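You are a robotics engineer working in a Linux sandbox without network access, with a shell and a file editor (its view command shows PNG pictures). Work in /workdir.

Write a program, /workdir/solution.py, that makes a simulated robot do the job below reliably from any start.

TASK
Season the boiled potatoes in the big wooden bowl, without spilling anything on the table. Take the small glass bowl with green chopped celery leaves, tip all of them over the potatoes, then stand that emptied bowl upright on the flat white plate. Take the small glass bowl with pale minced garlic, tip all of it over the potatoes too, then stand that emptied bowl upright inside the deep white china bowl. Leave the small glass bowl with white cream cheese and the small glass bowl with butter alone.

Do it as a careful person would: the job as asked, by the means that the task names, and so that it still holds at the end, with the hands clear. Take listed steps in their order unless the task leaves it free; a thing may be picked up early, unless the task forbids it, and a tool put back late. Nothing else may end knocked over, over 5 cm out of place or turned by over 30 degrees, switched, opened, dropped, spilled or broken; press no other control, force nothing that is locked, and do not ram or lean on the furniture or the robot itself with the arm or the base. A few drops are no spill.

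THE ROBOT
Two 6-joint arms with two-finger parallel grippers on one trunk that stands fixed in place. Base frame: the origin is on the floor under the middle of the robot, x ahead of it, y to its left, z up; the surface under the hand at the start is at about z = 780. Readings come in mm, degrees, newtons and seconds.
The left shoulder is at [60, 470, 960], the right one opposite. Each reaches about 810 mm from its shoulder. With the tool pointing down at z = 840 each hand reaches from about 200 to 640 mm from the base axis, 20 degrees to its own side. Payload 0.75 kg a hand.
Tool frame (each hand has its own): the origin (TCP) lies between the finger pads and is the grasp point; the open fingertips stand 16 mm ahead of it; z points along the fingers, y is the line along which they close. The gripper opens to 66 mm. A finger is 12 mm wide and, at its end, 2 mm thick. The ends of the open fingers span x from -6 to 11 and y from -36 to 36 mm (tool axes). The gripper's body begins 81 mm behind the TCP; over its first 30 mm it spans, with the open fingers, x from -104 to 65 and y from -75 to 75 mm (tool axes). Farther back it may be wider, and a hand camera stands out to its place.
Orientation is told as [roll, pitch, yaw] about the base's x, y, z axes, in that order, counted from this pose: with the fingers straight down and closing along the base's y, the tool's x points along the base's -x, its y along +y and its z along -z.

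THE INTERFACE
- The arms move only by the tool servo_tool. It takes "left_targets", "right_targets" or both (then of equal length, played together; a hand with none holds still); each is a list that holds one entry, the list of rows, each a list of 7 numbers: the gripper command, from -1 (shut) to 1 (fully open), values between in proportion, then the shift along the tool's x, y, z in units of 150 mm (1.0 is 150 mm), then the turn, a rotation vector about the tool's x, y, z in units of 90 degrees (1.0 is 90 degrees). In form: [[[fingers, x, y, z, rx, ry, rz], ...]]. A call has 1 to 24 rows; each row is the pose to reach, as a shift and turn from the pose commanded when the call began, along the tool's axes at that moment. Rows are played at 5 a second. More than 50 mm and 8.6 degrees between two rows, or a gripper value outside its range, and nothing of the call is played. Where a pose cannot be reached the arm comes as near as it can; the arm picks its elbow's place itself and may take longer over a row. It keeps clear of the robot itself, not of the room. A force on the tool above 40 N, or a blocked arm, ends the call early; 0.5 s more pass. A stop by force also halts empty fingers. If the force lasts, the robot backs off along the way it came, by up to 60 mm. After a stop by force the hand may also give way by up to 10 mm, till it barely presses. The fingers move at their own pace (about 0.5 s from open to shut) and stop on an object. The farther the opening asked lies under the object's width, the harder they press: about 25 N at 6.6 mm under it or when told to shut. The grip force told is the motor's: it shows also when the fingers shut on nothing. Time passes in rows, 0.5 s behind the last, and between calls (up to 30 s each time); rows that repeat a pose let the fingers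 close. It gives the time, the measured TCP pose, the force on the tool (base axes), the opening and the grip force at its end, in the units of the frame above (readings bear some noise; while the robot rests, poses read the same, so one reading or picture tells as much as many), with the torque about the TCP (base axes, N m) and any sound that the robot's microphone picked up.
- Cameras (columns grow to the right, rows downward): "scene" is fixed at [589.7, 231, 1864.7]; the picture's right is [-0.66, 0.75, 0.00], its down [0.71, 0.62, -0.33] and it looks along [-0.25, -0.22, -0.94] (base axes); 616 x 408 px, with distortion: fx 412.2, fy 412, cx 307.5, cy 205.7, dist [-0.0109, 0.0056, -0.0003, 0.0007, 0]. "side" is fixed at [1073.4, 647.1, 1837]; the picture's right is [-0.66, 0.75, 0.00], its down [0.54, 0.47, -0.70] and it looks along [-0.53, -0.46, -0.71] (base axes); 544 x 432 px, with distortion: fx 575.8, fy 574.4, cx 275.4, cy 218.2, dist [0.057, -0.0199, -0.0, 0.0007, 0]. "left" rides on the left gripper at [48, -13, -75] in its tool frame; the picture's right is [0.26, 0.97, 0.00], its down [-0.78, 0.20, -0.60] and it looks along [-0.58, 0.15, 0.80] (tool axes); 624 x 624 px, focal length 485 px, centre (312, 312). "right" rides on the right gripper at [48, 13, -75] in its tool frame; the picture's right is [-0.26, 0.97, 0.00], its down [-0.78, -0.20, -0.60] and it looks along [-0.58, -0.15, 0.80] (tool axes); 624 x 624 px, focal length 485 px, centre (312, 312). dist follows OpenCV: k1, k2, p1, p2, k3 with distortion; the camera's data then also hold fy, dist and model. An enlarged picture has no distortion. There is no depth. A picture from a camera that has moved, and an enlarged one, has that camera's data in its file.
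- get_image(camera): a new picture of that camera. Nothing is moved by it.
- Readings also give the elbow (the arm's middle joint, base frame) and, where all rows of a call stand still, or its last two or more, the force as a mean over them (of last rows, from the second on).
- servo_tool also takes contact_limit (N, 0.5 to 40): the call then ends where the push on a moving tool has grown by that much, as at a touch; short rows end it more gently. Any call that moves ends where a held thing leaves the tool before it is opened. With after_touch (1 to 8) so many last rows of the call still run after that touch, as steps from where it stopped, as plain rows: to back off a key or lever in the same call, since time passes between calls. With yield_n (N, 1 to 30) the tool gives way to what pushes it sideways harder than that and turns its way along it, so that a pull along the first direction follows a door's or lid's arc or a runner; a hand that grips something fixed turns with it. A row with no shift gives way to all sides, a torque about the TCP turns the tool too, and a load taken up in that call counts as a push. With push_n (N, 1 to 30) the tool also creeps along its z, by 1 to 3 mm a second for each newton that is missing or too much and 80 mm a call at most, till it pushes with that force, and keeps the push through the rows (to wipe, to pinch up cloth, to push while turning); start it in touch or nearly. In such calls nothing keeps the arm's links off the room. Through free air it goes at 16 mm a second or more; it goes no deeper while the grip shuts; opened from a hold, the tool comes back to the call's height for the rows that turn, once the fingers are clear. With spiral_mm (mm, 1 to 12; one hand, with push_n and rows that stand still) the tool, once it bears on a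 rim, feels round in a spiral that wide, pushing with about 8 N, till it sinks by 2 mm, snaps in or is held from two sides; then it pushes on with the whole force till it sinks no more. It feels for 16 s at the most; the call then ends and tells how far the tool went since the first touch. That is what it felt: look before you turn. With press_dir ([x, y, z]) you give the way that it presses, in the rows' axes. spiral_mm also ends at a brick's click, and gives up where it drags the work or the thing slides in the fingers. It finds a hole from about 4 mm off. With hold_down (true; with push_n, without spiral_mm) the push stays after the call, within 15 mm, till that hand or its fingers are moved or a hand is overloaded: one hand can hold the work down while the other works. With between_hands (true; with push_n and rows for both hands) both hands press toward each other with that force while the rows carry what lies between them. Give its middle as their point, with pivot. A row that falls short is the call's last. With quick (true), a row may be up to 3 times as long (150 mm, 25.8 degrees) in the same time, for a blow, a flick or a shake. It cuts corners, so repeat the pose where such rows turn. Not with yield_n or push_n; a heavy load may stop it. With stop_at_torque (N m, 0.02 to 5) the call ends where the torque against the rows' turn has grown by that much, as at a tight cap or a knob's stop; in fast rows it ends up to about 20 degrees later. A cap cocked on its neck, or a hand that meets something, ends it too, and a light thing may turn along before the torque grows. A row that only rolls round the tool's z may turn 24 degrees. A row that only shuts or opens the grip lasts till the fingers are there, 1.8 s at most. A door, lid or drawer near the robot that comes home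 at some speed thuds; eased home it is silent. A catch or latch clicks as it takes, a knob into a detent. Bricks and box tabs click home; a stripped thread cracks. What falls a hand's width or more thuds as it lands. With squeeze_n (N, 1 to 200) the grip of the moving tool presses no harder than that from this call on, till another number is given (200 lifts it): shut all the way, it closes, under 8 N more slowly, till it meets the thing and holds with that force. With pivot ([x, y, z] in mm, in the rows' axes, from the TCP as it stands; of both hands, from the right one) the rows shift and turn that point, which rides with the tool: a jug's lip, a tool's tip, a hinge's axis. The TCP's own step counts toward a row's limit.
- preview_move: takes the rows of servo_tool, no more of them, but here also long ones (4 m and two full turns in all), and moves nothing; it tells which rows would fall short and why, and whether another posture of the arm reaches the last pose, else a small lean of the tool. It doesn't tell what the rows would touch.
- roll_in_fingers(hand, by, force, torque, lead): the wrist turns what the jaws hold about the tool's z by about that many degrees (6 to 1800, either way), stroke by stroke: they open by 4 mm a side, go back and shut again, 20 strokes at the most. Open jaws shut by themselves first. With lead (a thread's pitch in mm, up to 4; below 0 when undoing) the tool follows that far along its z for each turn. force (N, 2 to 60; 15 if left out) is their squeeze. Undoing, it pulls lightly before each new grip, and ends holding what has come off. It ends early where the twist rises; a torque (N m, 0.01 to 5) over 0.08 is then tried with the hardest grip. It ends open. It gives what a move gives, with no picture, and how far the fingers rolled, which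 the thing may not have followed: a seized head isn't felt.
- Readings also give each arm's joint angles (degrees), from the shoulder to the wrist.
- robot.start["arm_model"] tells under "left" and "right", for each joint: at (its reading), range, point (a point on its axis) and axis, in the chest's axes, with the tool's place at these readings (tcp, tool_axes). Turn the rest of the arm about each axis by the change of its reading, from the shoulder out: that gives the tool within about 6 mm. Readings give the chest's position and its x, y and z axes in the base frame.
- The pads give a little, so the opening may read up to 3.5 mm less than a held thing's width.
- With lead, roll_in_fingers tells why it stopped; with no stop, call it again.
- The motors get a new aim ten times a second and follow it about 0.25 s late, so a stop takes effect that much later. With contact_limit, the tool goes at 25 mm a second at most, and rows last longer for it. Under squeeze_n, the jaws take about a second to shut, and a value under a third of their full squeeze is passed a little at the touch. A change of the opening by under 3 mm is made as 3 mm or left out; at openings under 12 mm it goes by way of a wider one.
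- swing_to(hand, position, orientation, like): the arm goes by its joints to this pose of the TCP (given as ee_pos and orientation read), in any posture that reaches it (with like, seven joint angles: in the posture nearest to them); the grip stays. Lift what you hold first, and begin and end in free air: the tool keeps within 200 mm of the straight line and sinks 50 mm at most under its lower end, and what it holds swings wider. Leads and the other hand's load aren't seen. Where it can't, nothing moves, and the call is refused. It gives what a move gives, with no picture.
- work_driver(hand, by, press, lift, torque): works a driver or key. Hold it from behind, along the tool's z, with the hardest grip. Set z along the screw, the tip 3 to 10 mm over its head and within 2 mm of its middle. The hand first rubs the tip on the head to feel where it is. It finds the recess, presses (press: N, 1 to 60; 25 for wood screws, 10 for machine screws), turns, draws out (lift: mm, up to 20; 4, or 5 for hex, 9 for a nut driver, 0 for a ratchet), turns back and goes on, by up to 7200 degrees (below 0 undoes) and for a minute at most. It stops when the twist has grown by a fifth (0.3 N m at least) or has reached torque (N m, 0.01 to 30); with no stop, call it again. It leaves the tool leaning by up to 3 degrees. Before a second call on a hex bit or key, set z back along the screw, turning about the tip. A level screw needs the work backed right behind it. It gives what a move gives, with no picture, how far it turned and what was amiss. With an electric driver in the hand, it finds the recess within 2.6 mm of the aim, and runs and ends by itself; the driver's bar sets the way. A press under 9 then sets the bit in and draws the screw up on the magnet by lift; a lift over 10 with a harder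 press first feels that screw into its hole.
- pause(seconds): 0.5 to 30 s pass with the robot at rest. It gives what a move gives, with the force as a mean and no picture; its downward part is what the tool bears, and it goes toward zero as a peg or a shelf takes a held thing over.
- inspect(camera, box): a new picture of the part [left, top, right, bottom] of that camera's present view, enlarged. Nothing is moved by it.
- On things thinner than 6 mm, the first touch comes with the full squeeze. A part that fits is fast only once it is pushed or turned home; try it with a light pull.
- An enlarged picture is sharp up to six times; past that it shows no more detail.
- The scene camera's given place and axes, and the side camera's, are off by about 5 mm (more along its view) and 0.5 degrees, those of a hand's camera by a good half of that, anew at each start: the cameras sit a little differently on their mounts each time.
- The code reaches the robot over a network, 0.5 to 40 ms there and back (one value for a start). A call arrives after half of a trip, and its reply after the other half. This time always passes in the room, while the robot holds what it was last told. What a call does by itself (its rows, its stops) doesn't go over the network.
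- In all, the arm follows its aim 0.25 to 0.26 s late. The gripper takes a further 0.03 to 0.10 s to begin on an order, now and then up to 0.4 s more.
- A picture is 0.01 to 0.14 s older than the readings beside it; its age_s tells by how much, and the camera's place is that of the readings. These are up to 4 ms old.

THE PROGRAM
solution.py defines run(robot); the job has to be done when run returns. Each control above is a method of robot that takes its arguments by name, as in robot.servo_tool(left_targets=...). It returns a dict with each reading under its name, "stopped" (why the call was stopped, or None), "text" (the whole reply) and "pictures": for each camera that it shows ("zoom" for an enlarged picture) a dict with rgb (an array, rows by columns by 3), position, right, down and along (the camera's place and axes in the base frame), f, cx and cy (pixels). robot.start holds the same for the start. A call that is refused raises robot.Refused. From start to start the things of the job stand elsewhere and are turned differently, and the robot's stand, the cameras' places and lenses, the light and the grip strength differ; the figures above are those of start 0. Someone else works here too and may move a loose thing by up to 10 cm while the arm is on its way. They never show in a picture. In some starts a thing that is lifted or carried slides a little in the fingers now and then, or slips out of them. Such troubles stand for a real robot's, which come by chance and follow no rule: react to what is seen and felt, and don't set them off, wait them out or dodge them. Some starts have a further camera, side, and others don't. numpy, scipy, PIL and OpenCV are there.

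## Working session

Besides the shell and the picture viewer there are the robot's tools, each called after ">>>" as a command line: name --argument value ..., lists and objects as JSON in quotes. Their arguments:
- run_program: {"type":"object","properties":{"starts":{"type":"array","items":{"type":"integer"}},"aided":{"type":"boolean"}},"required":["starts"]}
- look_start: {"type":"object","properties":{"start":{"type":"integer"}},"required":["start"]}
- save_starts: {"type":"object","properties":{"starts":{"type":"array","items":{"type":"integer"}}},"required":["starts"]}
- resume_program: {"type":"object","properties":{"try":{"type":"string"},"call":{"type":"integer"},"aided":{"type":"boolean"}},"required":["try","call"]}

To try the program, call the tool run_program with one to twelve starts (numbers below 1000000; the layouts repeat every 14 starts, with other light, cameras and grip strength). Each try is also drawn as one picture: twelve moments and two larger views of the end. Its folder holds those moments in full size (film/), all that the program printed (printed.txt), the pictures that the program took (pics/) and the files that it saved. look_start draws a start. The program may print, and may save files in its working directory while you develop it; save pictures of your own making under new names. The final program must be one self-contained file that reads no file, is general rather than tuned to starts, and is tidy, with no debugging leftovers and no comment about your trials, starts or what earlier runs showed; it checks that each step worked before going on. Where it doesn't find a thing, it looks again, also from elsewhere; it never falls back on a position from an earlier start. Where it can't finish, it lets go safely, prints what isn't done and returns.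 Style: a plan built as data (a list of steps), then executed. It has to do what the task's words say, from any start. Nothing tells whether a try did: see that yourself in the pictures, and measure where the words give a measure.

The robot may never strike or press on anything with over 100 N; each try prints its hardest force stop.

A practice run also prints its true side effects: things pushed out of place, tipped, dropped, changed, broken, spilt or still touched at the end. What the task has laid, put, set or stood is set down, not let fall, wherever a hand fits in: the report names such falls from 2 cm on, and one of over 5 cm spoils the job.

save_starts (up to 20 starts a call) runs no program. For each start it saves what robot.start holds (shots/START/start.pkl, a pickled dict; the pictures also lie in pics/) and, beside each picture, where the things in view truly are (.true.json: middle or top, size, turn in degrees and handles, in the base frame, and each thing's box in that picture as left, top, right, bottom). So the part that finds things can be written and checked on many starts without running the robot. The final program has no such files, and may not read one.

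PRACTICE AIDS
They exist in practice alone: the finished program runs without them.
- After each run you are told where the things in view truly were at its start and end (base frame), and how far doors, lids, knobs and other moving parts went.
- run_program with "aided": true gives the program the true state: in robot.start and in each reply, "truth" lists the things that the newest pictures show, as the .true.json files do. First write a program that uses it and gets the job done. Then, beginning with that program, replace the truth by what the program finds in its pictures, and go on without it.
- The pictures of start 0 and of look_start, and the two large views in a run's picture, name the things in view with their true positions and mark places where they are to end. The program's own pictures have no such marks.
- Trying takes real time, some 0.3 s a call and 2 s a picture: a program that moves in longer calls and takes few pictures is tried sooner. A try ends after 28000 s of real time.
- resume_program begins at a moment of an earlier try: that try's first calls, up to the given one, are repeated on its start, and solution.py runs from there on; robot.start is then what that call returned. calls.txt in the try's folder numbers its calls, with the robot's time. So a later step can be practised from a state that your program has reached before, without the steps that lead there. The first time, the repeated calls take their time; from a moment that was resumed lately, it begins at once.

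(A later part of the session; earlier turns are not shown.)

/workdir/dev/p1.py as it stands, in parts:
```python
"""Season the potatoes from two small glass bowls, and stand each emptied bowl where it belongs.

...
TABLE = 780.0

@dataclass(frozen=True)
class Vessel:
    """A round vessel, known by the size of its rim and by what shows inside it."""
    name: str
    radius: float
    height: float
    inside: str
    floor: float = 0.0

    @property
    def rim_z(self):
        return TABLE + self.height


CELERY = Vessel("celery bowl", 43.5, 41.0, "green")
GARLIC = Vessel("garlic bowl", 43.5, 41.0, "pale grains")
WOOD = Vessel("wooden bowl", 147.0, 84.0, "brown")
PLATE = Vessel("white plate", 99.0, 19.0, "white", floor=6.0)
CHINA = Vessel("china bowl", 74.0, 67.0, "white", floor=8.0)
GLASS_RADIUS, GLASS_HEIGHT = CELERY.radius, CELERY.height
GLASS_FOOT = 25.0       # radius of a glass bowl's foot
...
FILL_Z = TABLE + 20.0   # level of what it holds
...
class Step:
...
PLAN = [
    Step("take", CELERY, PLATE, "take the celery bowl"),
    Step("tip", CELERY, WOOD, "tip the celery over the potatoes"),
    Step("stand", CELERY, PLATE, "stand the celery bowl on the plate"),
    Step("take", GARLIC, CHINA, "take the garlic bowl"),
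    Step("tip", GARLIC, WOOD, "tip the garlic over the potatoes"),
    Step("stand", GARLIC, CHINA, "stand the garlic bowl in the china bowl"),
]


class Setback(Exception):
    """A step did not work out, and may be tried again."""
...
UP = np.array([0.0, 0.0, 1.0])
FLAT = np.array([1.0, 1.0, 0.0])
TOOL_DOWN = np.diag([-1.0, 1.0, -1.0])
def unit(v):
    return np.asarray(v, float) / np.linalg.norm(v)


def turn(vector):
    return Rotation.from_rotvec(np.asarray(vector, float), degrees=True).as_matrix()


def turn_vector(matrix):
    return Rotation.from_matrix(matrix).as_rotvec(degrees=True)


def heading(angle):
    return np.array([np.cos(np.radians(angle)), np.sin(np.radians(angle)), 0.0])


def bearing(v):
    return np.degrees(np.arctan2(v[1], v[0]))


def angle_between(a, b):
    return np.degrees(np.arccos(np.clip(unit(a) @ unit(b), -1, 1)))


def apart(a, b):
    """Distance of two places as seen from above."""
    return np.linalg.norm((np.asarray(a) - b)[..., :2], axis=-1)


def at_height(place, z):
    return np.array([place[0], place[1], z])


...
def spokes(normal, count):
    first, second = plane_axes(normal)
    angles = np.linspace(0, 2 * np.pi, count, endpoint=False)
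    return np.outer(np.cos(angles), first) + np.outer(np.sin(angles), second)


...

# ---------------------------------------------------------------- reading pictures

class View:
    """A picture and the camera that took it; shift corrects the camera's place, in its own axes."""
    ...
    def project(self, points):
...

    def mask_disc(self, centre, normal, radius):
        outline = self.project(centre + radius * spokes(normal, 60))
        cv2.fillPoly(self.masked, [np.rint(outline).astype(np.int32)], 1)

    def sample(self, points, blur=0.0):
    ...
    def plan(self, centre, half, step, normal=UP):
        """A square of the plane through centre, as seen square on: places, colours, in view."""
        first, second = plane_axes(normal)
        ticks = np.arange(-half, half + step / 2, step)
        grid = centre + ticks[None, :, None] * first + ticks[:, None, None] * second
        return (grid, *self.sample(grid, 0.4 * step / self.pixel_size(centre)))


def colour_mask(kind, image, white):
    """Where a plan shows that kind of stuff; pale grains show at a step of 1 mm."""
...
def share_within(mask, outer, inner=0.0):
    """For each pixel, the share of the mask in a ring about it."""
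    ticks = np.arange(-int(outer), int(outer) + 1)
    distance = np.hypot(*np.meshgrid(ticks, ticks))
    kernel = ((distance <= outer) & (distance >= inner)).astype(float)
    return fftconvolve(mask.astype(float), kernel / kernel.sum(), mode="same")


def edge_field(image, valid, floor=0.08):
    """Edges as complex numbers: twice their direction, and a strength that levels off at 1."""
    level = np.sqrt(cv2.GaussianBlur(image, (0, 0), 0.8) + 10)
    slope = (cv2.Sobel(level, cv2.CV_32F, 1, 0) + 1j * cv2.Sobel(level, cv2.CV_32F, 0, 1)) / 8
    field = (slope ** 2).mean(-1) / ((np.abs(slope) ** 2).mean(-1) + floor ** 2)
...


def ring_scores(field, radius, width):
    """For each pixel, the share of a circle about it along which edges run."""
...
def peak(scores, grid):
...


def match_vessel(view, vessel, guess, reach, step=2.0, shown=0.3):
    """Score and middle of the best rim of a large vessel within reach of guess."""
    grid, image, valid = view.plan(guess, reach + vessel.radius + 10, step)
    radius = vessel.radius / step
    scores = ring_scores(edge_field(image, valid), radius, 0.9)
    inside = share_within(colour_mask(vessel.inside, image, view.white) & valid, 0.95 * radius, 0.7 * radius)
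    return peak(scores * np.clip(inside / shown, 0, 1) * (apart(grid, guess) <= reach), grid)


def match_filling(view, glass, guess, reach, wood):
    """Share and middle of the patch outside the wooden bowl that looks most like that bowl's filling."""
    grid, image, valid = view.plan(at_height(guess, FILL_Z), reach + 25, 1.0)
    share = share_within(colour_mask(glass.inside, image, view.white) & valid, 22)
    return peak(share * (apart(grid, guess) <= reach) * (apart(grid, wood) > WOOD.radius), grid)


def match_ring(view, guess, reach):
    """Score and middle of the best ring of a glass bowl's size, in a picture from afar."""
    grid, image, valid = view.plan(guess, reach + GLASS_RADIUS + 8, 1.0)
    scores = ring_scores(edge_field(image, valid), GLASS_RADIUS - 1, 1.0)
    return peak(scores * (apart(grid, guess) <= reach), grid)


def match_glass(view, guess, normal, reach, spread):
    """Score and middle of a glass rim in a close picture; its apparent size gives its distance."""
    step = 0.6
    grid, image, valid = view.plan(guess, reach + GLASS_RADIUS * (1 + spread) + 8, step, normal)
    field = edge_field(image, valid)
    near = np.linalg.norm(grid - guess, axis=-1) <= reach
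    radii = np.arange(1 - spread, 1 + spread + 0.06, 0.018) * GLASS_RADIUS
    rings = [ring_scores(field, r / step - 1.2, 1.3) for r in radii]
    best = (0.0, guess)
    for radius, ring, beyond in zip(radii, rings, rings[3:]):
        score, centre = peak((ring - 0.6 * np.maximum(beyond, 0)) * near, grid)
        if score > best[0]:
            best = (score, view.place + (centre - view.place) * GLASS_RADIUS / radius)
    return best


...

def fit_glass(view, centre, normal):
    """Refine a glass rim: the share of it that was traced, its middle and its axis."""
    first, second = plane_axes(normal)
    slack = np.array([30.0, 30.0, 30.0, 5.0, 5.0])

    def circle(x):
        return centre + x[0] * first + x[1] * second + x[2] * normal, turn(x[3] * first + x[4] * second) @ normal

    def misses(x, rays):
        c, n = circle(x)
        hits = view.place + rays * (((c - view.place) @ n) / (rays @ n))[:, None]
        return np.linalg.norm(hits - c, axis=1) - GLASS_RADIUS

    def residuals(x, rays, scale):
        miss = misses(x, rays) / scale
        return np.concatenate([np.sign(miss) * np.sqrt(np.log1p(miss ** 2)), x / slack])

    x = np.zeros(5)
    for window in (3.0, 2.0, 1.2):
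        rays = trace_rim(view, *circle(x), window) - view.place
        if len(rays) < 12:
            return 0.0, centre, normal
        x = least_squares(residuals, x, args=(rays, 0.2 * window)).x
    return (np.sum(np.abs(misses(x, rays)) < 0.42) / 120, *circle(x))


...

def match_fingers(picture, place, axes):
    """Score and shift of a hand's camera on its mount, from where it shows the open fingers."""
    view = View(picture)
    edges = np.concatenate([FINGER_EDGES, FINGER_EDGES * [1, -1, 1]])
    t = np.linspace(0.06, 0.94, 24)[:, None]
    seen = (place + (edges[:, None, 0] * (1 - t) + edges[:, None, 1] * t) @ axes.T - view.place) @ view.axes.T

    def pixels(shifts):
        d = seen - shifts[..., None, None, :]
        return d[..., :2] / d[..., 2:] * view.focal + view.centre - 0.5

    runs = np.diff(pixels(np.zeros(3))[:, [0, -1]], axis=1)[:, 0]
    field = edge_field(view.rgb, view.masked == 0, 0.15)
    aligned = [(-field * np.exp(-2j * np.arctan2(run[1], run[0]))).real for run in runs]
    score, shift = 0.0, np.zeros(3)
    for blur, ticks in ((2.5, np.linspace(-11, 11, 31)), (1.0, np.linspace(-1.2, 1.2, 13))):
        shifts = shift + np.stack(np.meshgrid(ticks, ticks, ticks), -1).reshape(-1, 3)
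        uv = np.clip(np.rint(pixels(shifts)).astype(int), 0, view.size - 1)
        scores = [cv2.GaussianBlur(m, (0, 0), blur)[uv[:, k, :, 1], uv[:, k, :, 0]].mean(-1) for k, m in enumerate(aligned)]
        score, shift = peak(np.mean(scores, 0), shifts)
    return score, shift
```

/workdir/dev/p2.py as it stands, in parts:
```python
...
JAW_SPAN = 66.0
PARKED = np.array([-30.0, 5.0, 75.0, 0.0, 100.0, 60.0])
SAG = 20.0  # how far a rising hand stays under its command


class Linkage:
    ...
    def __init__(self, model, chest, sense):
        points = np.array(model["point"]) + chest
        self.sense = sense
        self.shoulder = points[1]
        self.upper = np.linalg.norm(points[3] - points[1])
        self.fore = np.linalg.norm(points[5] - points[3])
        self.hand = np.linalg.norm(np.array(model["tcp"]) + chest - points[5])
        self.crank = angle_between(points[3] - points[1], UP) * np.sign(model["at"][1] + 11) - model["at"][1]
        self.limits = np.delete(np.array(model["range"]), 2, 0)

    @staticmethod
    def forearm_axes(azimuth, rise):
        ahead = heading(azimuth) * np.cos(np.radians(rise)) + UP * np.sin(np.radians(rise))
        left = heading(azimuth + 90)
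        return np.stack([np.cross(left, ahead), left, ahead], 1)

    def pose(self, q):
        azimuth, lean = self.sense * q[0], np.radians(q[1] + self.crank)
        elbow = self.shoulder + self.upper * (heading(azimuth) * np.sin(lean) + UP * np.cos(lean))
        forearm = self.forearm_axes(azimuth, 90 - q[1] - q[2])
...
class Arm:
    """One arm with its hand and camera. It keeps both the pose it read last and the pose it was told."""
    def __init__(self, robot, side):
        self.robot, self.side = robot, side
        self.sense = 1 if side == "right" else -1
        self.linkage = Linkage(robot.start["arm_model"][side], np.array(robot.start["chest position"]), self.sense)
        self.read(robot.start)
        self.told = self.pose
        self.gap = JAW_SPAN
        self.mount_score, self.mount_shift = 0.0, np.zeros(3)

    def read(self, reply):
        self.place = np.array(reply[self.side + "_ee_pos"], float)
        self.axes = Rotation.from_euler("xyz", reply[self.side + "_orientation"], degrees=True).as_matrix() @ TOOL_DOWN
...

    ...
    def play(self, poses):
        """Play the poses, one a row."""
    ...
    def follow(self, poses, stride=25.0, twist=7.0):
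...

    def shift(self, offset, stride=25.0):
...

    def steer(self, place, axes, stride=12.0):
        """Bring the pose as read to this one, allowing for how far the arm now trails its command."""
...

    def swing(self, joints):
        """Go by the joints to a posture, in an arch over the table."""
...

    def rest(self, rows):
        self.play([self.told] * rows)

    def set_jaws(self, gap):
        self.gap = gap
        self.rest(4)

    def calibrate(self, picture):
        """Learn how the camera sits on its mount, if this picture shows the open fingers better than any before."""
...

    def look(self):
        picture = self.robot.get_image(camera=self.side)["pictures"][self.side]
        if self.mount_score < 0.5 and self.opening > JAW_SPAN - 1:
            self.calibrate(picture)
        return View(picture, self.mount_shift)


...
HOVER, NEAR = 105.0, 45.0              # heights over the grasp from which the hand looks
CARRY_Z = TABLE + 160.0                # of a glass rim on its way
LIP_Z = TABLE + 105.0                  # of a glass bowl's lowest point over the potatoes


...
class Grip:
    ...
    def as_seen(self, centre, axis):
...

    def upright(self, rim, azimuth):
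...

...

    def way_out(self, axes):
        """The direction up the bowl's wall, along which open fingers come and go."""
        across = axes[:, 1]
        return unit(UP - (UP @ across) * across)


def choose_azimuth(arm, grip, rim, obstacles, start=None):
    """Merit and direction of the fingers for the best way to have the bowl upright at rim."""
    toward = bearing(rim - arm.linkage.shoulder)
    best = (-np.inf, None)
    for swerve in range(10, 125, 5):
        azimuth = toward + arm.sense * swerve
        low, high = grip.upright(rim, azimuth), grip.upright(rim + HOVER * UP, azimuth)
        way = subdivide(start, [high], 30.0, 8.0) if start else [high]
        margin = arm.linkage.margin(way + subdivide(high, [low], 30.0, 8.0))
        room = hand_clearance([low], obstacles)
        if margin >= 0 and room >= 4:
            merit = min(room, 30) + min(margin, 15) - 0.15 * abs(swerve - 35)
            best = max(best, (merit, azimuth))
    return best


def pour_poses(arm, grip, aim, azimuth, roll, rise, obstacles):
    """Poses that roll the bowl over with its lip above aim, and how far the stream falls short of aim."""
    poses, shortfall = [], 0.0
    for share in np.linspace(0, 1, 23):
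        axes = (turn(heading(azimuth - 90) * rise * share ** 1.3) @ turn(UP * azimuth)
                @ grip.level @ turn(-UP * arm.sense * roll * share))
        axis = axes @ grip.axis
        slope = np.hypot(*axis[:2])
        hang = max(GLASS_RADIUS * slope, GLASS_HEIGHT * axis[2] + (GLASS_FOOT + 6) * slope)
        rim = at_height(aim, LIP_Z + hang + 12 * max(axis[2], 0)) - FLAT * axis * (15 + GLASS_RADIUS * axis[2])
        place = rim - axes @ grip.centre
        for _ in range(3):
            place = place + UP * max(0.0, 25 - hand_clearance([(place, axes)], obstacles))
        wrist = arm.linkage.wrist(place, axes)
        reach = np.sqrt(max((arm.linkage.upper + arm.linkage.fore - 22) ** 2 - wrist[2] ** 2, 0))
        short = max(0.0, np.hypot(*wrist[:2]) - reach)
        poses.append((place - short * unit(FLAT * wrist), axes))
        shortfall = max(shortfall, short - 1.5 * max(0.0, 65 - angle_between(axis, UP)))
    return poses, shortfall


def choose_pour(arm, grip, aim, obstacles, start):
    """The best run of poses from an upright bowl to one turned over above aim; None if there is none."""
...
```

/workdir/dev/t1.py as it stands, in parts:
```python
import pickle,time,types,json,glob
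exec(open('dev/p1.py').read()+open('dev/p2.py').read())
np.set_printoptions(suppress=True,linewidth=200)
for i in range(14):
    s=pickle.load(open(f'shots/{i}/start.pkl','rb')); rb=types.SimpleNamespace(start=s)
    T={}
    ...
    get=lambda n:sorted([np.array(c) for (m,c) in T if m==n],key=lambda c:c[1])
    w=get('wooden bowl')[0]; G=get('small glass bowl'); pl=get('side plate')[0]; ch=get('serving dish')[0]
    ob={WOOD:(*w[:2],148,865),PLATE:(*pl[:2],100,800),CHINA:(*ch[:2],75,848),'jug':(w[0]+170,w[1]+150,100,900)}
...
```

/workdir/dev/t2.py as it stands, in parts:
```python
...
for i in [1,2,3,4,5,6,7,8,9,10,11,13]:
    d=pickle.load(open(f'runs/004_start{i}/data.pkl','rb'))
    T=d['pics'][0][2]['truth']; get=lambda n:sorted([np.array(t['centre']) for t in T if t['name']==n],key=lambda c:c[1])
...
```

View /workdir/tmp/a.png

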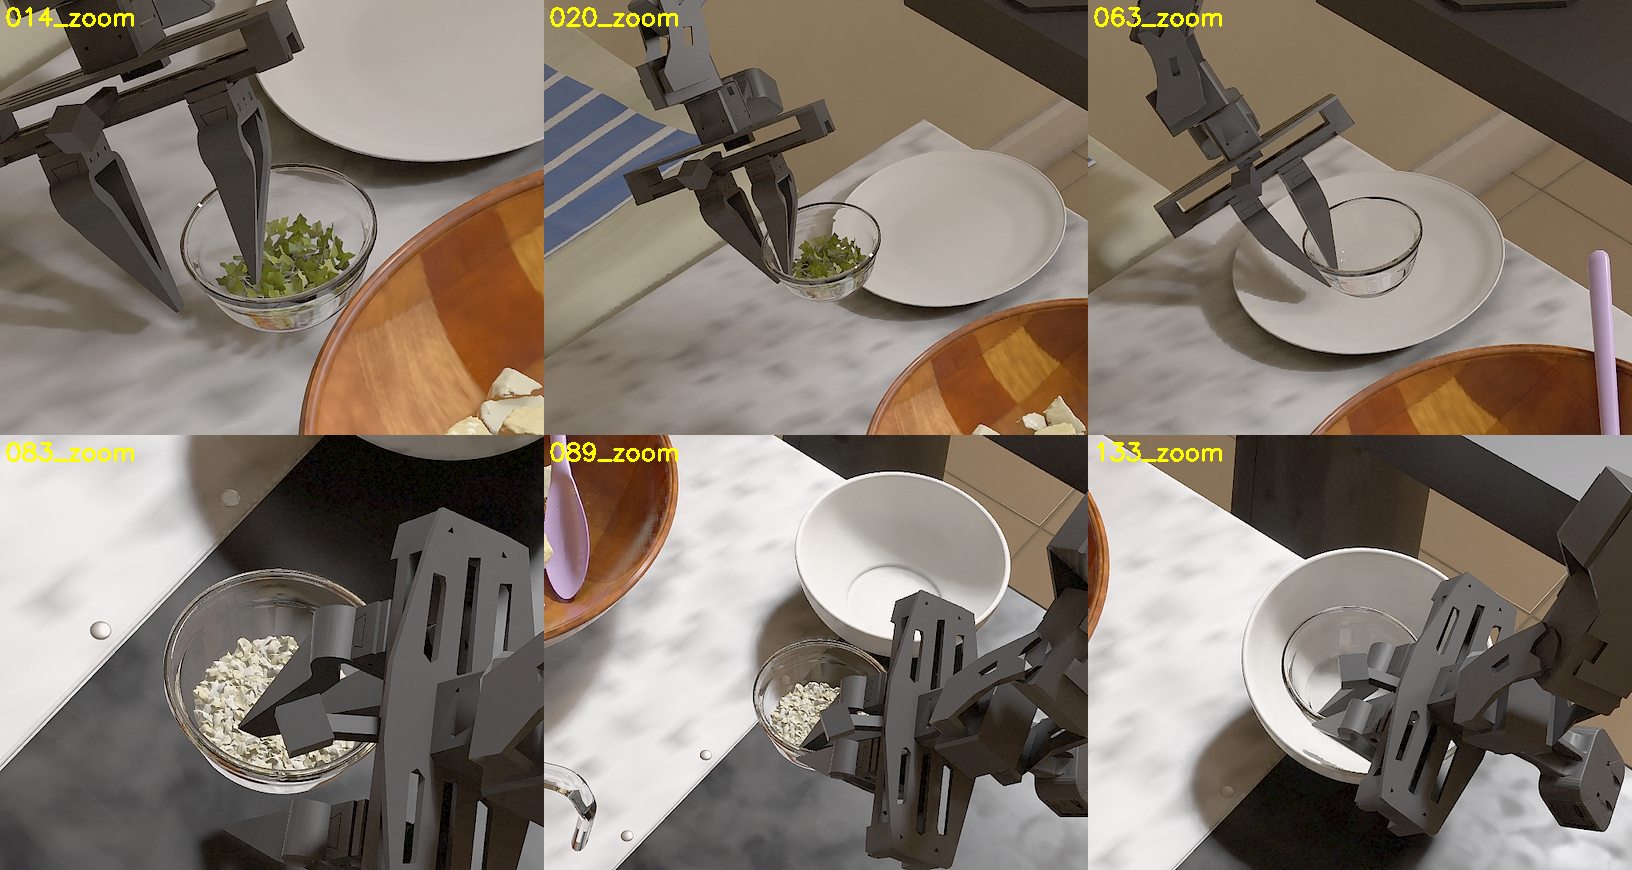

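```bash
cd /workdir
python3 - <<'E'
import re
p=open('dev/p1.py').read()
p=p.replace('''CHINA = Vessel("china bowl", 74.0, 67.0, "white", floor=8.0)
''','''CHINA = Vessel("china bowl", 74.0, 67.0, "white", floor=8.0, room=7.0)
JUG = Vessel("milk jug", 42.0, 41.0, "milk")
''')
p=p.replace('''PLATE = Vessel("white plate", 99.0, 19.0, "white", floor=6.0)''','''PLATE = Vessel("white plate", 99.0, 19.0, "white", floor=6.0, room=35.0)''')
p=p.replace('''    """A round vessel, known by the size of its rim and by what shows inside it."""''','''    """A round vessel, known by the size of its rim and by what shows inside it.
    Its flat floor lies that high over the table, and leaves that much room round a glass bowl's foot."""''')
p=p.replace('''    floor: float = 0.0
''','''    floor: float = 0.0
    room: float = 0.0
''')
p=p.replace('''    Step("stand", GARLIC, CHINA, "stand the garlic bowl in the china bowl"),
''','''    Step("stand", GARLIC, CHINA, "stand the garlic bowl in the china bowl"),
    Step("check", CELERY, PLATE, "see that the celery bowl is still on the plate"),
    Step("check", GARLIC, CHINA, "see that the garlic bowl is still in the china bowl"),
''')
p=p.replace('''    def mask_disc(self, centre, normal, radius):
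        outline = self.project(centre + radius * spokes(normal, 60))
        cv2.fillPoly(self.masked, [np.rint(outline).astype(np.int32)], 1)
''','''    def mask(self, outline):
        cv2.fillPoly(self.masked, [np.rint(outline).astype(np.int32)], 1)

    def mask_fingers(self, place, axes, gap):
        """Hide the part of a hand's picture that nearly shut fingers take up."""
        side = np.array([[14.5, gap / 2 + 26, -30.0], [6.7, gap / 2 + 2, 18.0]])
        uv = self.project(place + np.concatenate([side * [1, -1, 1], side[::-1]]) @ axes.T)
        width, height = self.size
        self.mask([[0, uv[0, 1] - 20], *uv, [width, uv[-1, 1] - 20], [width, height], [0, height]])
''')
old=p[p.index('def match_vessel'):p.index('def match_filling')]
new='''def match_vessel(view, vessel, guess, reach, step=2.0, least=1.0):
    """Score and middle of the best rim of a large vessel within reach of guess.
    A rim is judged by the part that is in view, as long as that is the least share of it."""
    grid, image, valid = view.plan(at_height(guess, guess[2]), reach + vessel.radius + 10, step)
    radius = vessel.radius / step
    scores = ring_scores(edge_field(image, valid), radius, 0.9)
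    scores /= np.maximum(share_within(valid, radius + 1, radius - 1), least)
    band = (0.95 * radius, 0.7 * radius)
    inside = share_within(colour_mask(vessel.inside, image, view.white) & valid, *band)
    inside /= np.maximum(share_within(valid, *band), least / 2)
    return peak(scores * np.clip(inside / 0.4, 0, 1) * (apart(grid, guess) <= reach), grid)


'''.replace('at_height(guess, guess[2])','guess')
p=p.replace(old,new)
open('dev/p1.py','w').write(p)
p=open('dev/p2.py').read()
p=p.replace('''        self.crank = angle_between(points[3] - points[1], UP) * np.sign(model["at"][1] + 11) - model["at"][1]
''','''        lean = bearing((points[3] - points[1]) @ np.stack([UP, heading(sense * model["at"][0])], 1))
        self.crank = lean - model["at"][1]
''')
open('dev/p2.py','w').write(p)
E
python3 dev/t1.py | tail -4
cat > dev/t3.py <<'E'
import pickle,time,glob,sys,json
exec(open('dev/p1.py').read()+open('dev/p2.py').read())
np.set_printoptions(suppress=True,linewidth=200,precision=1)
def second(v,ves,c):
    grid, image, valid = v.plan(np.array([480,20,ves.rim_z]), 520 + ves.radius + 10, 2.0)
    radius=ves.radius/2
    scores = ring_scores(edge_field(image, valid), radius, 0.9); band = (0.95 * radius, 0.7 * radius)
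    inside = share_within(colour_mask(ves.inside, image, v.white) & valid, *band)/np.maximum(share_within(valid, *band), .5)
    return peak(scores*np.clip(inside/.4,0,1)*(apart(grid,c)>30)*(apart(grid,np.array([480,20,0]))<520),grid)
for i in [1,2,3,4,5,6,7,8,9,10,11,13]:
    d=pickle.load(open(f'runs/004_start{i}/data.pkl','rb')); s=pickle.load(open(f'shots/{i}/start.pkl','rb'))
    T=d['pics'][0][2]['truth']; get=lambda n:sorted([np.array(t['centre']) for t in T if t['name']==n],key=lambda c:c[1])
    w=get('wooden bowl')[0]
    for nm,v in(('scene',View(d['pics'][0][1])),('side',View(s['pictures']['side']))):
        o=[]
        for ves,tr in((WOOD,w),(PLATE,get('side plate')[0]),(CHINA,get('serving dish')[0]),(JUG,w+[170,150,0])):
            sc,c=match_vessel(v,ves,np.array([480,20,ves.rim_z]),520); f=second(v,ves,c)
            o.append('%s %.2f %s f %.2f %s'%(ves.name[:3],sc,(c-tr)[:2],f[0],(f[1]-w)[:2]))
        print(i,nm,' | '.join(o))
E
python3 dev/t3.py
```

```text
  l take -62 m45 pour az-55 tilt138 q5min 29 qend [ 147.   60. -135.] z 925..966 off 5,28 put -64 m38 0.7s
13 r take 38 m41 pour az50 tilt144 q5min 24 qend [ 156.   58. -110.] z 928..972 off 65,9 put 67 m43 0.9s
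  l take -56 m36 pour az-49 tilt138 q5min 29 qend [ 147.   60. -135.] z 925..966 off 9,28 put -46 m38 1.0s
11.228787794620509
1 scene woo 0.93 [-1. -1.] f 0.42 [ 61. -13.] | whi 0.76 [ 0. -1.] f 0.46 [-113. -263.] | chi 0.95 [-4. -2.] f 0.64 [-94. 294.] | mil 0.83 [ 4. -6.] f 0.63 [388. 210.]
1 side woo 0.91 [-5.  1.] f 0.28 [19. 21.] | whi 0.62 [-8. -3.] f 0.45 [-191.  329.] | chi 0.90 [-8.  0.] f 0.64 [-62. 330.] | mil 0.37 [ 2. -6.] f 0.36 [ -96. -358.]
2 scene woo 0.92 [ 9. -5.] f 0.42 [ 79. -33.] | whi 0.82 [ 9. -2.] f 0.59 [-127. -285.] | chi 0.91 [10. -5.] f 0.52 [-100.  224.] | mil 0.75 [212.  72.] f 0.70 [184. 142.]
2 side woo 0.91 [-3.  1.] f 0.48 [ 27. -59.] | whi 0.76 [1. 4.] f 0.57 [-151. -287.] | chi 0.89 [-2.  7.] f 0.44 [-184.  232.] | mil 0.36 [-324.  180.] f 0.35 [464.  86.]
3 scene woo 0.91 [3. 3.] f 0.42 [37. -3.] | whi 0.83 [4. 1.] f 0.35 [-135.  295.] | chi 0.90 [4. 6.] f 0.64 [-102.  306.] | mil 0.73 [10. -2.] f 0.43 [-144.  330.]
3 side woo 0.89 [11. -7.] f 0.36 [15. 27.] | whi 0.84 [ 8. -3.] f 0.55 [-103. -263.] | chi 0.91 [ 6. -8.] f 0.52 [ -84. -288.] | mil 0.67 [150. 110.] f 0.51 [ -98. -242.]
4 scene woo 0.92 [ -1. -13.] f 0.45 [ 45. -27.] | whi 0.74 [  0. -11.] f 0.50 [-141.  307.] | chi 0.97 [  1. -16.] f 0.67 [-126.  272.] | mil 0.62 [236.  44.] f 0.62 [174. 128.]
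4 side woo 0.93 [3. 3.] f 0.37 [-29.  -5.] | whi 0.84 [4. 3.] f 0.53 [-105. -255.] | chi 0.91 [-1.  4.] f 0.44 [-80. 286.] | mil 0.45 [10. -2.] f 0.43 [-166. -106.]
5 scene woo 0.92 [21. -9.] f 0.39 [ 59. -11.] | whi 0.77 [ 24. -11.] f 0.48 [-115.  333.] | chi 0.96 [ 23. -13.] f 0.63 [-80. 334.] | mil 0.72 [ 28. -18.] f 0.48 [-114.  314.]
5 side woo 0.92 [-1.  1.] f 0.35 [-25.  23.] | whi 0.78 [-2. -3.] f 0.54 [-109. -255.] | chi 0.93 [-1.  1.] f 0.56 [-64. 338.] | mil 0.39 [-332.  -12.] f 0.32 [ 50. 182.]
6 scene woo 0.93 [-3.  3.] f 0.45 [ 63. -21.] | whi 0.78 [0. 3.] f 0.56 [-115. -261.] | chi 0.90 [-1.  1.] f 0.59 [-114.  252.] | mil 0.77 [ 2. -2.] f 0.60 [384. 230.]
6 side woo 0.87 [1. 5.] f 0.33 [63. 11.] | whi 0.54 [ 0. -1.] f 0.31 [-163.  235.] | chi 0.89 [1. 5.] f 0.55 [-104.  320.] | mil 0.48 [-312.  142.] f 0.37 [ 320. -116.]
7 scene woo 0.93 [3. 5.] f 0.46 [61. -7.] | whi 0.73 [2. 7.] f 0.43 [-139.  309.] | chi 0.88 [9. 9.] f 0.49 [-120.  274.] | mil 0.69 [12.  2.] f 0.41 [-160.  330.]
7 side woo 0.92 [-3.  7.] f 0.34 [-33.  13.] | whi 0.70 [-4.  3.] f 0.41 [-129.  317.] | chi 0.86 [-5.  7.] f 0.66 [-84. 296.] | mil 0.47 [-406.  146.] f 0.47 [176. 150.]
8 scene woo 0.93 [-7. -9.] f 0.45 [ 57. -29.] | whi 0.75 [ -6. -11.] f 0.54 [-121. -275.] | chi 0.91 [-10. -10.] f 0.53 [-122.  282.] | mil 0.63 [ -2. -12.] f 0.47 [-162.  282.]
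8 side woo 0.87 [1. 5.] f 0.37 [73. 17.] | whi 0.53 [ 0. -3.] f 0.30 [-183.  271.] | chi 0.87 [-2.  2.] f 0.37 [-132. -190.] | mil 0.39 [-316.  162.] f 0.38 [ 168. -132.]
9 scene woo 0.93 [-7.  3.] f 0.45 [ 55. -15.] | whi 0.79 [-4.  3.] f 0.47 [-147.  247.] | chi 0.91 [-2.  4.] f 0.55 [-102.  224.] | mil 0.84 [0. 0.] f 0.58 [378. 220.]
9 side woo 0.83 [1. 1.] f 0.27 [-41.   3.] | whi 0.85 [-8. -1.] f 0.52 [-111. -255.] | chi 0.89 [-4.  4.] f 0.53 [ -70. -218.] | mil 0.36 [-326. -516.] f 0.34 [ -90. -186.]
10 scene woo 0.89 [  5. -11.] f 0.34 [ 37. -17.] | whi 0.82 [ 7. -8.] f 0.55 [-125. -317.] | chi 0.95 [  5. -17.] f 0.54 [-96. 290.] | mil 0.85 [  8. -18.] f 0.53 [-136.  286.]
10 side woo 0.87 [ 5. -3.] f 0.31 [-23. -15.] | whi 0.86 [-1. -6.] f 0.58 [-127. -305.] | chi 0.91 [-3. -1.] f 0.49 [ -84. -262.] | mil 0.40 [-372.  148.] f 0.38 [-226.  354.]
11 scene woo 0.93 [7. 5.] f 0.41 [ 77. -25.] | whi 0.79 [8. 5.] f 0.54 [-107. -259.] | chi 0.90 [14.  5.] f 0.60 [-84. 246.] | mil 0.77 [16.  0.] f 0.50 [-124.  250.]
11 side woo 0.90 [-1.  3.] f 0.39 [29.  7.] | whi 0.80 [-2.  1.] f 0.35 [305.  27.] | chi 0.91 [0. 3.] f 0.57 [-92. 288.] | mil 0.57 [208.   2.] f 0.47 [-124.  274.]
13 scene woo 0.93 [  3. -13.] f 0.42 [33. -9.] | whi 0.85 [  2. -13.] f 0.59 [-127. -317.] | chi 0.93 [ 10. -16.] f 0.59 [-84. 326.] | mil 0.63 [  8. -20.] f 0.49 [-126.  318.]
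13 side woo 0.87 [17. -7.] f 0.36 [ 9. 31.] | whi 0.83 [14. -3.] f 0.64 [-113. -309.] | chi 0.85 [ 14. -10.] f 0.53 [ -76. -288.] | mil 0.41 [-308.   20.] f 0.41 [-126.  382.]
```

```bash
cd /workdir; python3 - <<'E'
p=open('dev/p2.py').read()
p=p.replace('''        self.mount_score, self.mount_shift = 0.0, np.zeros(3)

''','''        self.mount_score, self.mount_shift = 0.0, np.zeros(3)
        self.rise = 0.0  # how much higher things are for this arm than they truly are

''')
p=p.replace('''    def rest(self, rows):''','''    def swing_to(self, place, axes):
        joints = self.linkage.joints(place, axes)
        if joints is None:
            raise Setback(f"the {self.side} arm can't reach there")
        self.swing(joints)

    def park(self):
        """Swing aside, out of the fixed cameras' view of the table."""
        if np.abs(self.joints - PARKED).max() > 12:
            self.gap = JAW_SPAN
            self.swing(PARKED)

    def rest(self, rows):''')
p=p.replace('''    def set_jaws(self, gap):''','''    def resistance(self):
        """Grows, in mm of spring, as something keeps the hand from sinking."""
        return (self.place[2] - self.told[0][2] + self.force[2] / STIFFNESS) / 2

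    def set_jaws(self, gap):''')
p=p.replace('''SAG = 20.0  # how far a rising hand stays under its command
''','''SAG = 20.0        # how far a rising hand stays under its command
STIFFNESS = 1.2   # N for each mm that a hand is kept from its command
''')
p=p.replace('''CARRY_Z = TABLE + 160.0                # of a glass rim on its way
LIP_Z = TABLE + 105.0                  # of a glass bowl's lowest point over the potatoes
''','''LIP = 25.0                             # of a glass bowl's lowest point over the wooden bowl's rim
''')
p=p.replace("rim = at_height(aim, LIP_Z + hang + 12 * max(axis[2], 0)) - FLAT","rim = aim + UP * (LIP + hang + 12 * max(axis[2], 0)) - FLAT")
p=p.replace('''@dataclass
class Grip:''','''def carry_height(start, end, obstacles):
    """Height of a glass rim at which the bowl clears what stands along its way."""
    way = np.linspace(start, end, 30)
    tops = [top for x, y, radius, top in obstacles if apart(way, np.array([x, y, 0.0])).min() < radius + GLASS_RADIUS + 25]
    return max(tops + [TABLE + 60]) + GLASS_HEIGHT + 30


@dataclass
class Grip:''')
open('dev/p2.py','w').write(p)
E
cat > dev/p3.py <<'E'
# ---------------------------------------------------------------- finding things

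TABLE_MIDDLE = np.array([480.0, 20.0, TABLE])
TILES = [np.array([x, y, FILL_Z]) for x in (360.0, 640.0) for y in (-300.0, 30.0, 360.0)]
LOOKOUTS = [np.array([280.0, y, 1110.0]) for y in (100.0, 330.0)]


class Scene:
    """Where the middles of the rims are, as the fixed cameras tell."""

    def __init__(self, robot, arms):
        self.robot, self.arms = robot, arms
        self.cameras = [name for name in ("scene", "side") if name in robot.start["pictures"]]
        self.places = {}
        self.bystanders = []     # spoon and jug as cylinders, with x and y counted from the wooden bowl
        self.bias = np.zeros(3)  # from a place in these pictures to the same place for the hands

    def look(self, camera):
        return View(self.robot.get_image(camera=camera)["pictures"][camera])

    def enlarge(self, camera, wide, centre, half):
        corners = wide.project(centre + 1.1 * half * spokes(UP, 12))
        low = np.clip(corners.min(0), 0, wide.size - 20)
        high = np.clip(corners.max(0), low + 20, wide.size)
        reply = self.robot.inspect(camera=camera, box=[int(v) for v in (*low, *high)])
        return View(reply["pictures"]["zoom"], white=wide.white)

    def hand_views(self):
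        """Pictures that the free hands take from high over the table."""
        for arm in self.arms:
            for lookout in LOOKOUTS if arm.gap > 0 else []:
                arm.swing_to(lookout * [1, -arm.sense, 1], TOOL_DOWN)
                view = arm.look()
                arm.park()
                yield view, TABLE_MIDDLE, 520

    def wide_views(self):
        for camera in self.cameras:
            yield self.look(camera), TABLE_MIDDLE, 520
        yield from self.hand_views()

    def close_views(self, tiles):
        for camera in self.cameras:
            wide = self.look(camera)
            for tile in tiles:
                yield self.enlarge(camera, wide, tile, 215), tile, 200
        yield from self.hand_views()

    def find_vessels(self, vessels):
        missing = list(vessels)
        for view, centre, reach in self.wide_views():
            for vessel in list(missing):
                score, place = match_vessel(view, vessel, at_height(centre, vessel.rim_z), reach)
                if score > 0.66:
                    self.places[vessel] = place
                    missing.remove(vessel)
                    if vessel is WOOD:
                        self.bystanders = self.find_bystanders(view, place) or self.bystanders
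            if not missing:
                return
        raise Setback(f"the {missing[0].name} isn't to be seen")

    @staticmethod
    def find_bystanders(view, wood):
        """The spoon that leans in the wooden bowl, and the jug beside it."""
        grid, image, valid = view.plan(wood + 25 * UP, 260, 2.0)
        spoon = (grid - wood)[colour_mask("purple", image, view.white) & valid]
        cells = np.unique(np.round(spoon[:, :2] / 15), axis=0) * 15
        found = [(x, y, 16.0, WOOD.rim_z + 10 + 0.6 * np.clip(np.hypot(x, y) - WOOD.radius, -50, 75)) for x, y in cells]
        score, jug = match_vessel(view, JUG, at_height(wood, JUG.rim_z), 260)
        return found + ([(*(jug - wood)[:2], 100.0, TABLE + 120)] if score > 0.55 else [])

    def find_filled(self, glass, hint):
        for view, centre, reach in self.close_views(sorted(TILES, key=lambda tile: apart(tile, hint))):
            share, patch = match_filling(view, glass, centre, reach, self.places[WOOD])
            if share > 0.6:
                score, place = match_ring(view, at_height(patch, glass.rim_z), 25)
                if score > 0.45:
                    self.places[glass] = place
                    return
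        raise Setback(f"the {glass.name} isn't to be seen")

    def find_emptied(self, glass, hint, reach):
        for view, _, _ in self.close_views([hint]):
            score, place = match_ring(view, hint, reach)
            if score > 0.4:
                self.places[glass] = place
                return
        raise Setback(f"the emptied {glass.name} isn't to be seen")

    def still_there(self, vessel):
        """Whether a vessel that a hand partly hides shows where it was."""
        for camera in self.cameras:
            score, place = match_vessel(self.look(camera), vessel, self.places[vessel], 120)
            if score > 0.3:
                return apart(place, self.places[vessel]) < (15 if camera == self.cameras[0] else 35)
        return False

    def offset(self, arm):
        return self.bias + arm.rise * UP

    def place(self, vessel, arm):
        return self.places[vessel] + self.offset(arm)

    def obstacles(self, arm, but=None):
        """All that stands about, as cylinders (x, y, radius, top) where that arm will meet them."""
        wood = self.places[WOOD]
        cylinders = [(*place[:2], vessel.radius + 2, place[2]) for vessel, place in self.places.items() if vessel is not but]
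        cylinders += [(wood[0] + x, wood[1] + y, radius, top) for x, y, radius, top in self.bystanders]
        return np.array(cylinders) + np.insert(self.offset(arm), 2, 0.0)


# ---------------------------------------------------------------- doing the steps

APPROACH_GAP = 34.0
ATTEMPTS = 6


@dataclass
class Bowl:
    """How far the work on one glass bowl has got."""
    arm: Arm = None
    grip: Grip = None          # while it is held
    origin: np.ndarray = None  # where the hand took it from
    tippings: int = 0
    emptied: bool = False
    stood: bool = False
    checked: bool = False


class Job:
    def __init__(self, robot):
        self.arms = [Arm(robot, side) for side in ("right", "left")]
        for arm in self.arms:
            if arm.side in robot.start["pictures"]:
                arm.calibrate(robot.start["pictures"][arm.side])
        self.scene = Scene(robot, self.arms)
        self.bowls = {step.glass: Bowl() for step in PLAN}

    def due(self, step):
        bowl = self.bowls[step.glass]
        done = {"take": bowl.grip is not None or bowl.stood, "tip": bowl.emptied, "stand": bowl.stood, "check": bowl.checked}
        return not done[step.action]

    # ---- take

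    def take(self, step):
        glass, bowl, scene = step.glass, self.bowls[step.glass], self.scene
        before = scene.places.get(glass)
        for arm in self.arms:
            arm.park()
        scene.find_vessels([WOOD, PLATE, CHINA])
        if bowl.emptied:
            scene.find_emptied(glass, at_height(before, glass.rim_z), 110)
        else:
            scene.find_filled(glass, scene.places[step.target] if before is None else before)
        seen = scene.places[glass]
        arm = bowl.arm = min(self.arms, key=lambda a: sum(apart(a.linkage.shoulder, scene.places[v]) for v in (glass, step.target)))
        guess = scene.place(glass, arm)
        grip, azimuth = self.choose_pinch(arm, guess, scene.obstacles(arm, but=glass))
        arm.gap = JAW_SPAN
        arm.swing_to(*grip.upright(guess + HOVER * UP, azimuth))

        rim = self.spot_glass(arm, guess, 50, 0.1)
        seen_twice = before is not None and apart(before, seen) < 6
        if apart(rim, guess) > 28 and not seen_twice:
            raise Setback(f"the {glass.name} isn't where it was seen")
        scene.bias = FLAT * (rim - seen)
        rim = self.pinch(arm, grip, azimuth, rim)
        if not bowl.emptied:
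            arm.rise = rim[2] - glass.rim_z
        bowl.grip, bowl.origin = grip, rim
        arm.shift((SAG + 45) * UP, stride=10.0)
        self.regard(bowl)

    @staticmethod
    def choose_pinch(arm, rim, obstacles):
        for slant in (35, 45, 25):
            grip = Grip.pinch(arm.sense, slant)
            azimuth = choose_azimuth(arm, grip, rim, obstacles)[1]
            if azimuth is not None:
                return grip, azimuth
        raise Setback("there is no room for the hand at the glass bowl")

    @staticmethod
    def spot_glass(arm, guess, reach, spread):
        """The middle of a standing glass bowl's rim, as the hand's camera shows it."""
        view = arm.look()
        score, centre = match_glass(view, guess, UP, reach, spread)
        share, centre, axis = fit_glass(view, centre, UP)
        if score < 0.25 or share < 0.25 or angle_between(axis, UP) > 18:
            raise Setback("no upright glass bowl shows under the hand")
        return centre

    def pinch(self, arm, grip, azimuth, rim):
        """Come down with a finger on either side of the wall, and shut them; gives the rim's last place."""
        arm.gap = APPROACH_GAP
        for heights, reach in (((NEAR,), 14), ((NEAR - 20, 0.0), 10)):
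            place, axes = grip.upright(rim, azimuth)
            for height in heights:
                arm.steer(place + height * grip.way_out(axes), axes)
            rim = self.spot_glass(arm, rim, reach, 0.08)
        place, axes = grip.upright(rim, azimuth)
        miss = place - arm.place
        if abs(miss @ axes[:, 1]) > 3 or miss[2] < -3:
            arm.steer(at_height(place, min(place[2], arm.place[2])), axes)
        arm.set_jaws(0.0)
        if not 1.5 < arm.opening < 14:
            raise Setback("the fingers didn't get the glass bowl's wall")
        return rim

    def regard(self, bowl):
        """See how the bowl sits in the fingers now; gives the picture with hand and bowl masked out."""
        arm, grip = bowl.arm, bowl.grip
        if arm.opening < 1.5:
            raise Setback("the glass bowl has slipped out of the fingers")
        view = arm.look()
        view.mask_fingers(*arm.pose, arm.opening)
        axis = arm.axes @ grip.axis
        centre = match_glass(view, grip.rim(*arm.pose), axis, 12, 0.08)[1]
        share, centre, axis = fit_glass(view, centre, axis)
        if share > 0.2:
            bowl.grip = grip.as_seen((centre - arm.place) @ arm.axes, axis @ arm.axes)
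        view.mask(view.project(bowl.grip.rim(*arm.pose) + (GLASS_RADIUS + 1) * spokes(arm.axes @ bowl.grip.axis, 60)))
        return view

    def carry(self, glass, place, axes):
        """Take the bowl to that pose of the hand, upright and above what stands between."""
        bowl = self.bowls[glass]
        arm, grip = bowl.arm, bowl.grip
        start, end = grip.rim(*arm.pose), grip.rim(place, axes)
        height = carry_height(start, end, self.scene.obstacles(arm, but=glass)) + SAG
        first = grip.upright(at_height(start, max(height, start[2])), grip.azimuth(arm.axes))
        arm.follow([first, (place + max(0.0, height - end[2]) * UP, axes), (place, axes)], stride=20.0, twist=5.0)

    def look_from_aside(self, glass, vessel):
        """Hold the bowl aside, so that the fixed cameras can find that vessel anew."""
        bowl = self.bowls[glass]
        arm = bowl.arm
        aside = at_height(arm.linkage.shoulder + 430 * heading(-12 * arm.sense), TABLE + 220)
        self.carry(glass, *bowl.grip.upright(aside, 25 * arm.sense))
        self.scene.find_vessels([vessel])

    # ---- tip

    def tip(self, step):
        glass, bowl, scene = step.glass, self.bowls[step.glass], self.scene
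        arm = bowl.arm
        poses = choose_pour(arm, bowl.grip, scene.place(step.target, arm), scene.obstacles(arm, but=glass), arm.pose)
        if poses is None:
            raise Setback(f"the arm can't tip the {glass.name} over the potatoes")
        self.carry(glass, *poses[0])
        self.regard(bowl)
        if not scene.still_there(step.target):
            self.look_from_aside(glass, step.target)
            raise Setback(f"the {step.target.name} wasn't where it had been seen")
        arm.follow(poses, stride=15.0, twist=5.0)
        place, axes = poses[-1]
        arm.play([(place + lift * UP, axes) for lift in (0, 0, 14, -6, 14, -6, 14, 0, 0, 0)])
        bowl.tippings += 1
        bowl.emptied = True
        arm.follow(poses[::-1], stride=25.0, twist=8.0)

    # ---- stand

    def stand(self, step):
        glass, target, bowl, scene = step.glass, step.target, self.bowls[step.glass], self.scene
        arm = bowl.arm
        self.regard(bowl)
        goal = scene.place(target, arm)
        seat = (target.floor + GLASS_HEIGHT - target.height) * UP
        azimuth = choose_azimuth(arm, bowl.grip, goal + seat, scene.obstacles(arm, but=glass), arm.pose)[1]
        if azimuth is None:
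            raise Setback(f"there is no room for the hand at the {target.name}")
        self.carry(glass, *bowl.grip.upright(goal + (GLASS_HEIGHT + 70) * UP, azimuth))
        for height, reach in ((GLASS_HEIGHT + 20, 30), (None, 10)):
            score, goal = match_vessel(self.regard(bowl), target, goal, reach, step=1.0, least=0.22)
            if score < 0.4:
                self.look_from_aside(glass, target)
                raise Setback(f"the {target.name} wasn't where it had been seen")
            if height is not None:
                arm.steer(*bowl.grip.upright(goal + height * UP, azimuth))
        rim = self.set_down(bowl, goal + seat, azimuth, tight=target.room < 15)
        scene.places[glass] = rim - scene.offset(arm)
        rim = self.spot_glass(arm, rim, 30, 0.1)
        if apart(rim, goal) > target.room + 15:
            raise Setback(f"the {glass.name} stands off the middle of the {target.name}")
        bowl.stood = True

    @staticmethod
    def set_down(bowl, rim, azimuth, tight=False):
        """Lower the bowl till it bears, let go and draw the fingers out; gives the rim's place.
        Where it is tight, the hand leans in over the bowl and opens only a little."""
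        arm, grip = bowl.arm, bowl.grip
        place, axes = grip.upright(rim, azimuth)
        if tight:
            inward = unit(FLAT * (rim - place + 35 * axes[:, 2]))
            lean = turn(6 * np.cross(UP, inward))
            edge = rim - GLASS_HEIGHT * UP + GLASS_FOOT * inward
            place, axes = edge + lean @ (place - edge), lean @ axes
        for height in (26, 14):
            arm.steer(place + height * UP, axes, stride=8.0)
        free = [arm.resistance()]
        while arm.resistance() < np.median(free) + 4.2:
            free.append(arm.resistance())
            if len(free) > 12:
                raise Setback("the glass bowl met nothing to stand on")
            arm.shift(-3 * UP)
        if arm.place[2] > place[2] + 12:
            raise Setback("the glass bowl met something too soon")
        rim = grip.rim(*arm.pose)
        arm.shift((arm.resistance() - np.median(free)) * UP)
        bowl.grip = None
        arm.set_jaws(18.0 if tight else 30.0)
        Job.withdraw(arm, grip.way_out(axes))
        return rim

    @staticmethod
    def withdraw(arm, way_out):
        arm.shift((SAG + NEAR) * way_out, stride=8.0)
        arm.gap = JAW_SPAN
        arm.shift((HOVER - NEAR) * UP)

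    # ---- check

    def check(self, step):
        bowl, scene = self.bowls[step.glass], self.scene
        for arm in self.arms:
            arm.park()
        scene.find_vessels([step.target])
        seat = at_height(scene.places[step.target], step.glass.rim_z + step.target.floor)
        try:
            scene.find_emptied(step.glass, seat, step.target.room + 20)
        except Setback:
            bowl.stood = False
            raise
        bowl.checked = True

    # ---- when something has gone wrong

    def recover(self, step):
        """Note a bowl that has got away, and bring the hand up into free air."""
        bowl = self.bowls[step.glass]
        arm = bowl.arm
        if arm is None:
            return
        if bowl.grip is not None and arm.opening < 1.5:
            self.scene.places[step.glass] = at_height(bowl.grip.rim(*arm.pose) - self.scene.bias, step.glass.rim_z)
            bowl.grip = None
        if bowl.grip is None and arm.gap < JAW_SPAN:
            arm.set_jaws(max(arm.gap, 24.0))
            self.withdraw(arm, Grip.way_out(arm.axes) if arm.place[2] < TABLE + 90 else UP)

    def give_up(self):
        """Put a bowl that is still held back where it came from, and clear the hands."""
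        for glass, bowl in self.bowls.items():
            if bowl.grip is not None:
                arm = bowl.arm
                azimuth = choose_azimuth(arm, bowl.grip, bowl.origin, self.scene.obstacles(arm, but=glass))[1]
                azimuth = bowl.grip.azimuth(arm.axes) if azimuth is None else azimuth
                self.carry(glass, *bowl.grip.upright(bowl.origin + NEAR * UP, azimuth))
                self.set_down(bowl, bowl.origin, azimuth)
        for arm in self.arms:
            arm.park()


def attempt(robot, action, *arguments):
    """Run an action; print what went wrong with it and tell whether it worked."""
    try:
        action(*arguments)
        return True
    except (Setback, robot.Refused) as trouble:
        print(f"Trouble: {trouble}.")
        return False


def run(robot):
    job = Job(robot)
    failures = dict.fromkeys(PLAN, 0)
    while (step := next(filter(job.due, PLAN), None)) is not None:
        if attempt(robot, getattr(job, step.action), step):
            continue
        failures[step] += 1
        attempt(robot, job.recover, step)
        if failures[step] >= ATTEMPTS:
            attempt(robot, job.give_up)
            print("Not done: " + "; ".join(s.words for s in PLAN if job.due(s)) + ".")
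            return
    print("Both bowls are emptied over the potatoes and stand in their places.")
E
python3 - <<'E'
p=open('/workdir/dev/p2.py').read()
p=p.replace('''    def way_out(self, axes):''','''    @staticmethod
    def way_out(axes):''')
open('/workdir/dev/p2.py','w').write(p)
E
cat > dev/hook.py <<'E'


# ================= development logging (not part of the final program)
import pickle as _pk, time as _tm, traceback as _tb
np.set_printoptions(suppress=True, linewidth=220, precision=1)
_L=[]; _S={'n':0,'pic':None}
def _log(*a): _L.append(' '.join(str(x) for x in a))
def _fmt(r):
    if isinstance(r,tuple): return ' '.join(_fmt(x) for x in r)
    if isinstance(r,(float,np.floating)): return '%.2f'%r
    if isinstance(r,np.ndarray) and r.shape==(3,) and abs(np.linalg.norm(r)-1)<1e-3: return 'ax'+str((np.degrees(np.arcsin(r))[:2]).round(1))
    return str(r)
def _wrap(name,show=lambda a:''):
    f=globals()[name]
    def g(*a,**k):
        r=f(*a,**k); _log('   ',name,show(a),_fmt(r)); return r
    globals()[name]=g
_wrap('match_vessel',lambda a:a[1].name+' guess '+str(a[2])); _wrap('match_filling',lambda a:a[1].name); _wrap('match_ring'); _wrap('match_glass',lambda a:'guess '+str(a[1])); _wrap('fit_glass'); _wrap('match_fingers'); _wrap('choose_azimuth')
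_play=Arm.play
def _play2(self,poses):
    try: _play(self,poses)
    finally: _log('  #%d %s n%d'%(_S['n'],self.side[0],len(poses)),self.place,'lag',self.place-self.told[0],turn_vector(self.axes@self.told[1].T),'F',self.force,'gap %.1f'%self.opening,'q',self.joints.round(),'res %.1f'%self.resistance(),'t %.0f'%_S.get('t',0))
Arm.play=_play2
for _n in ('take','tip','stand','check','recover','give_up','look_from_aside'):
    def _mk(n):
        f=getattr(Job,n)
        def g(self,*a):
            _log('==',n,getattr(a[0],'words',None) or a[0].name if a else '')
            try: return f(self,*a)
            except Exception as e: _log('!!',repr(e)); raise
        setattr(Job,n,g)
    _mk(_n)
_regard=Job.regard
def _regard2(self,bowl):
    r=_regard(self,bowl); g=bowl.grip; n=Grip.pinch(bowl.arm.sense,35)
    _log('    grip d',g.centre-n.centre,'tilt',turn_vector(g.level@n.level.T)); return r
Job.regard=_regard2
class _Proxy:
    def __init__(s,r): s._r=r; s.start=r.start; s.Refused=r.Refused; s.D=[]; s.last=r.start
    def __getattr__(s,n):
        f=getattr(s._r,n)
        def g(**k):
            _S['n']+=1; r=f(**k)
            if 'clock' in r: _S['t']=r['clock']; s.last=r
            if r.get('stopped') or 'ound' in r.get('text','') or 'thud' in r.get('text',''): _log('  TEXT',r.get('stopped'),[l for l in r['text'].split('\n') if 'ound' in l or 'thud' in l or 'stop' in l])
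            if n in('get_image','inspect'):
                T=[(t['name'].split()[-2][:5] if t['name']!='side plate' else 'plate',t['centre'],t['tilt']) for t in r.get('truth') or [] if t['name'] in('small glass bowl','wooden bowl','side plate','serving dish')]
                _log('  #%d PIC'%_S['n'],n,k['camera'],' '.join('%s%s/%s'%(a,[int(v) for v in b],c) for a,b,c in T).replace(', ',','))
                p=next(iter(r['pictures'].values()))
                s.D.append((_S['n'],k['camera'],{a:b for a,b in p.items() if a!='rgb'},cv2.imencode('.png',np.asarray(p['rgb']))[1],{a:b for a,b in s.last.items() if a not in('pictures','text','truth')},r.get('truth')))
            return r
        return g
_run=run
def run(robot):
    p=_Proxy(robot)
    try: _run(p)
    except Exception: _log(_tb.format_exc()); print(_tb.format_exc()[-600:])
    open('log.txt','w').write('\n'.join(_L)+'\n'); _pk.dump(p.D,open('pics.pkl','wb'))
E
cat > dev/build.sh <<'E'
cd /workdir
cat dev/p1.py dev/p2.py dev/p3.py > solution.py
[ "$1" = dev ] && cat dev/hook.py >> solution.py
python3 -c "import solution" && wc -l solution.py
E
tail -c 30 dev/p1.py | od -c | tail -3; sh dev/build.sh dev; python3 -m pyflakes solution.py
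```

```text
0000000   t   s   )  \n                   r   e   t   u   r   n       s
0000020   c   o   r   e   ,       s   h   i   f   t  \n  \n  \n
0000036
1096 solution.py
python3.13: No module named pyflakes
```

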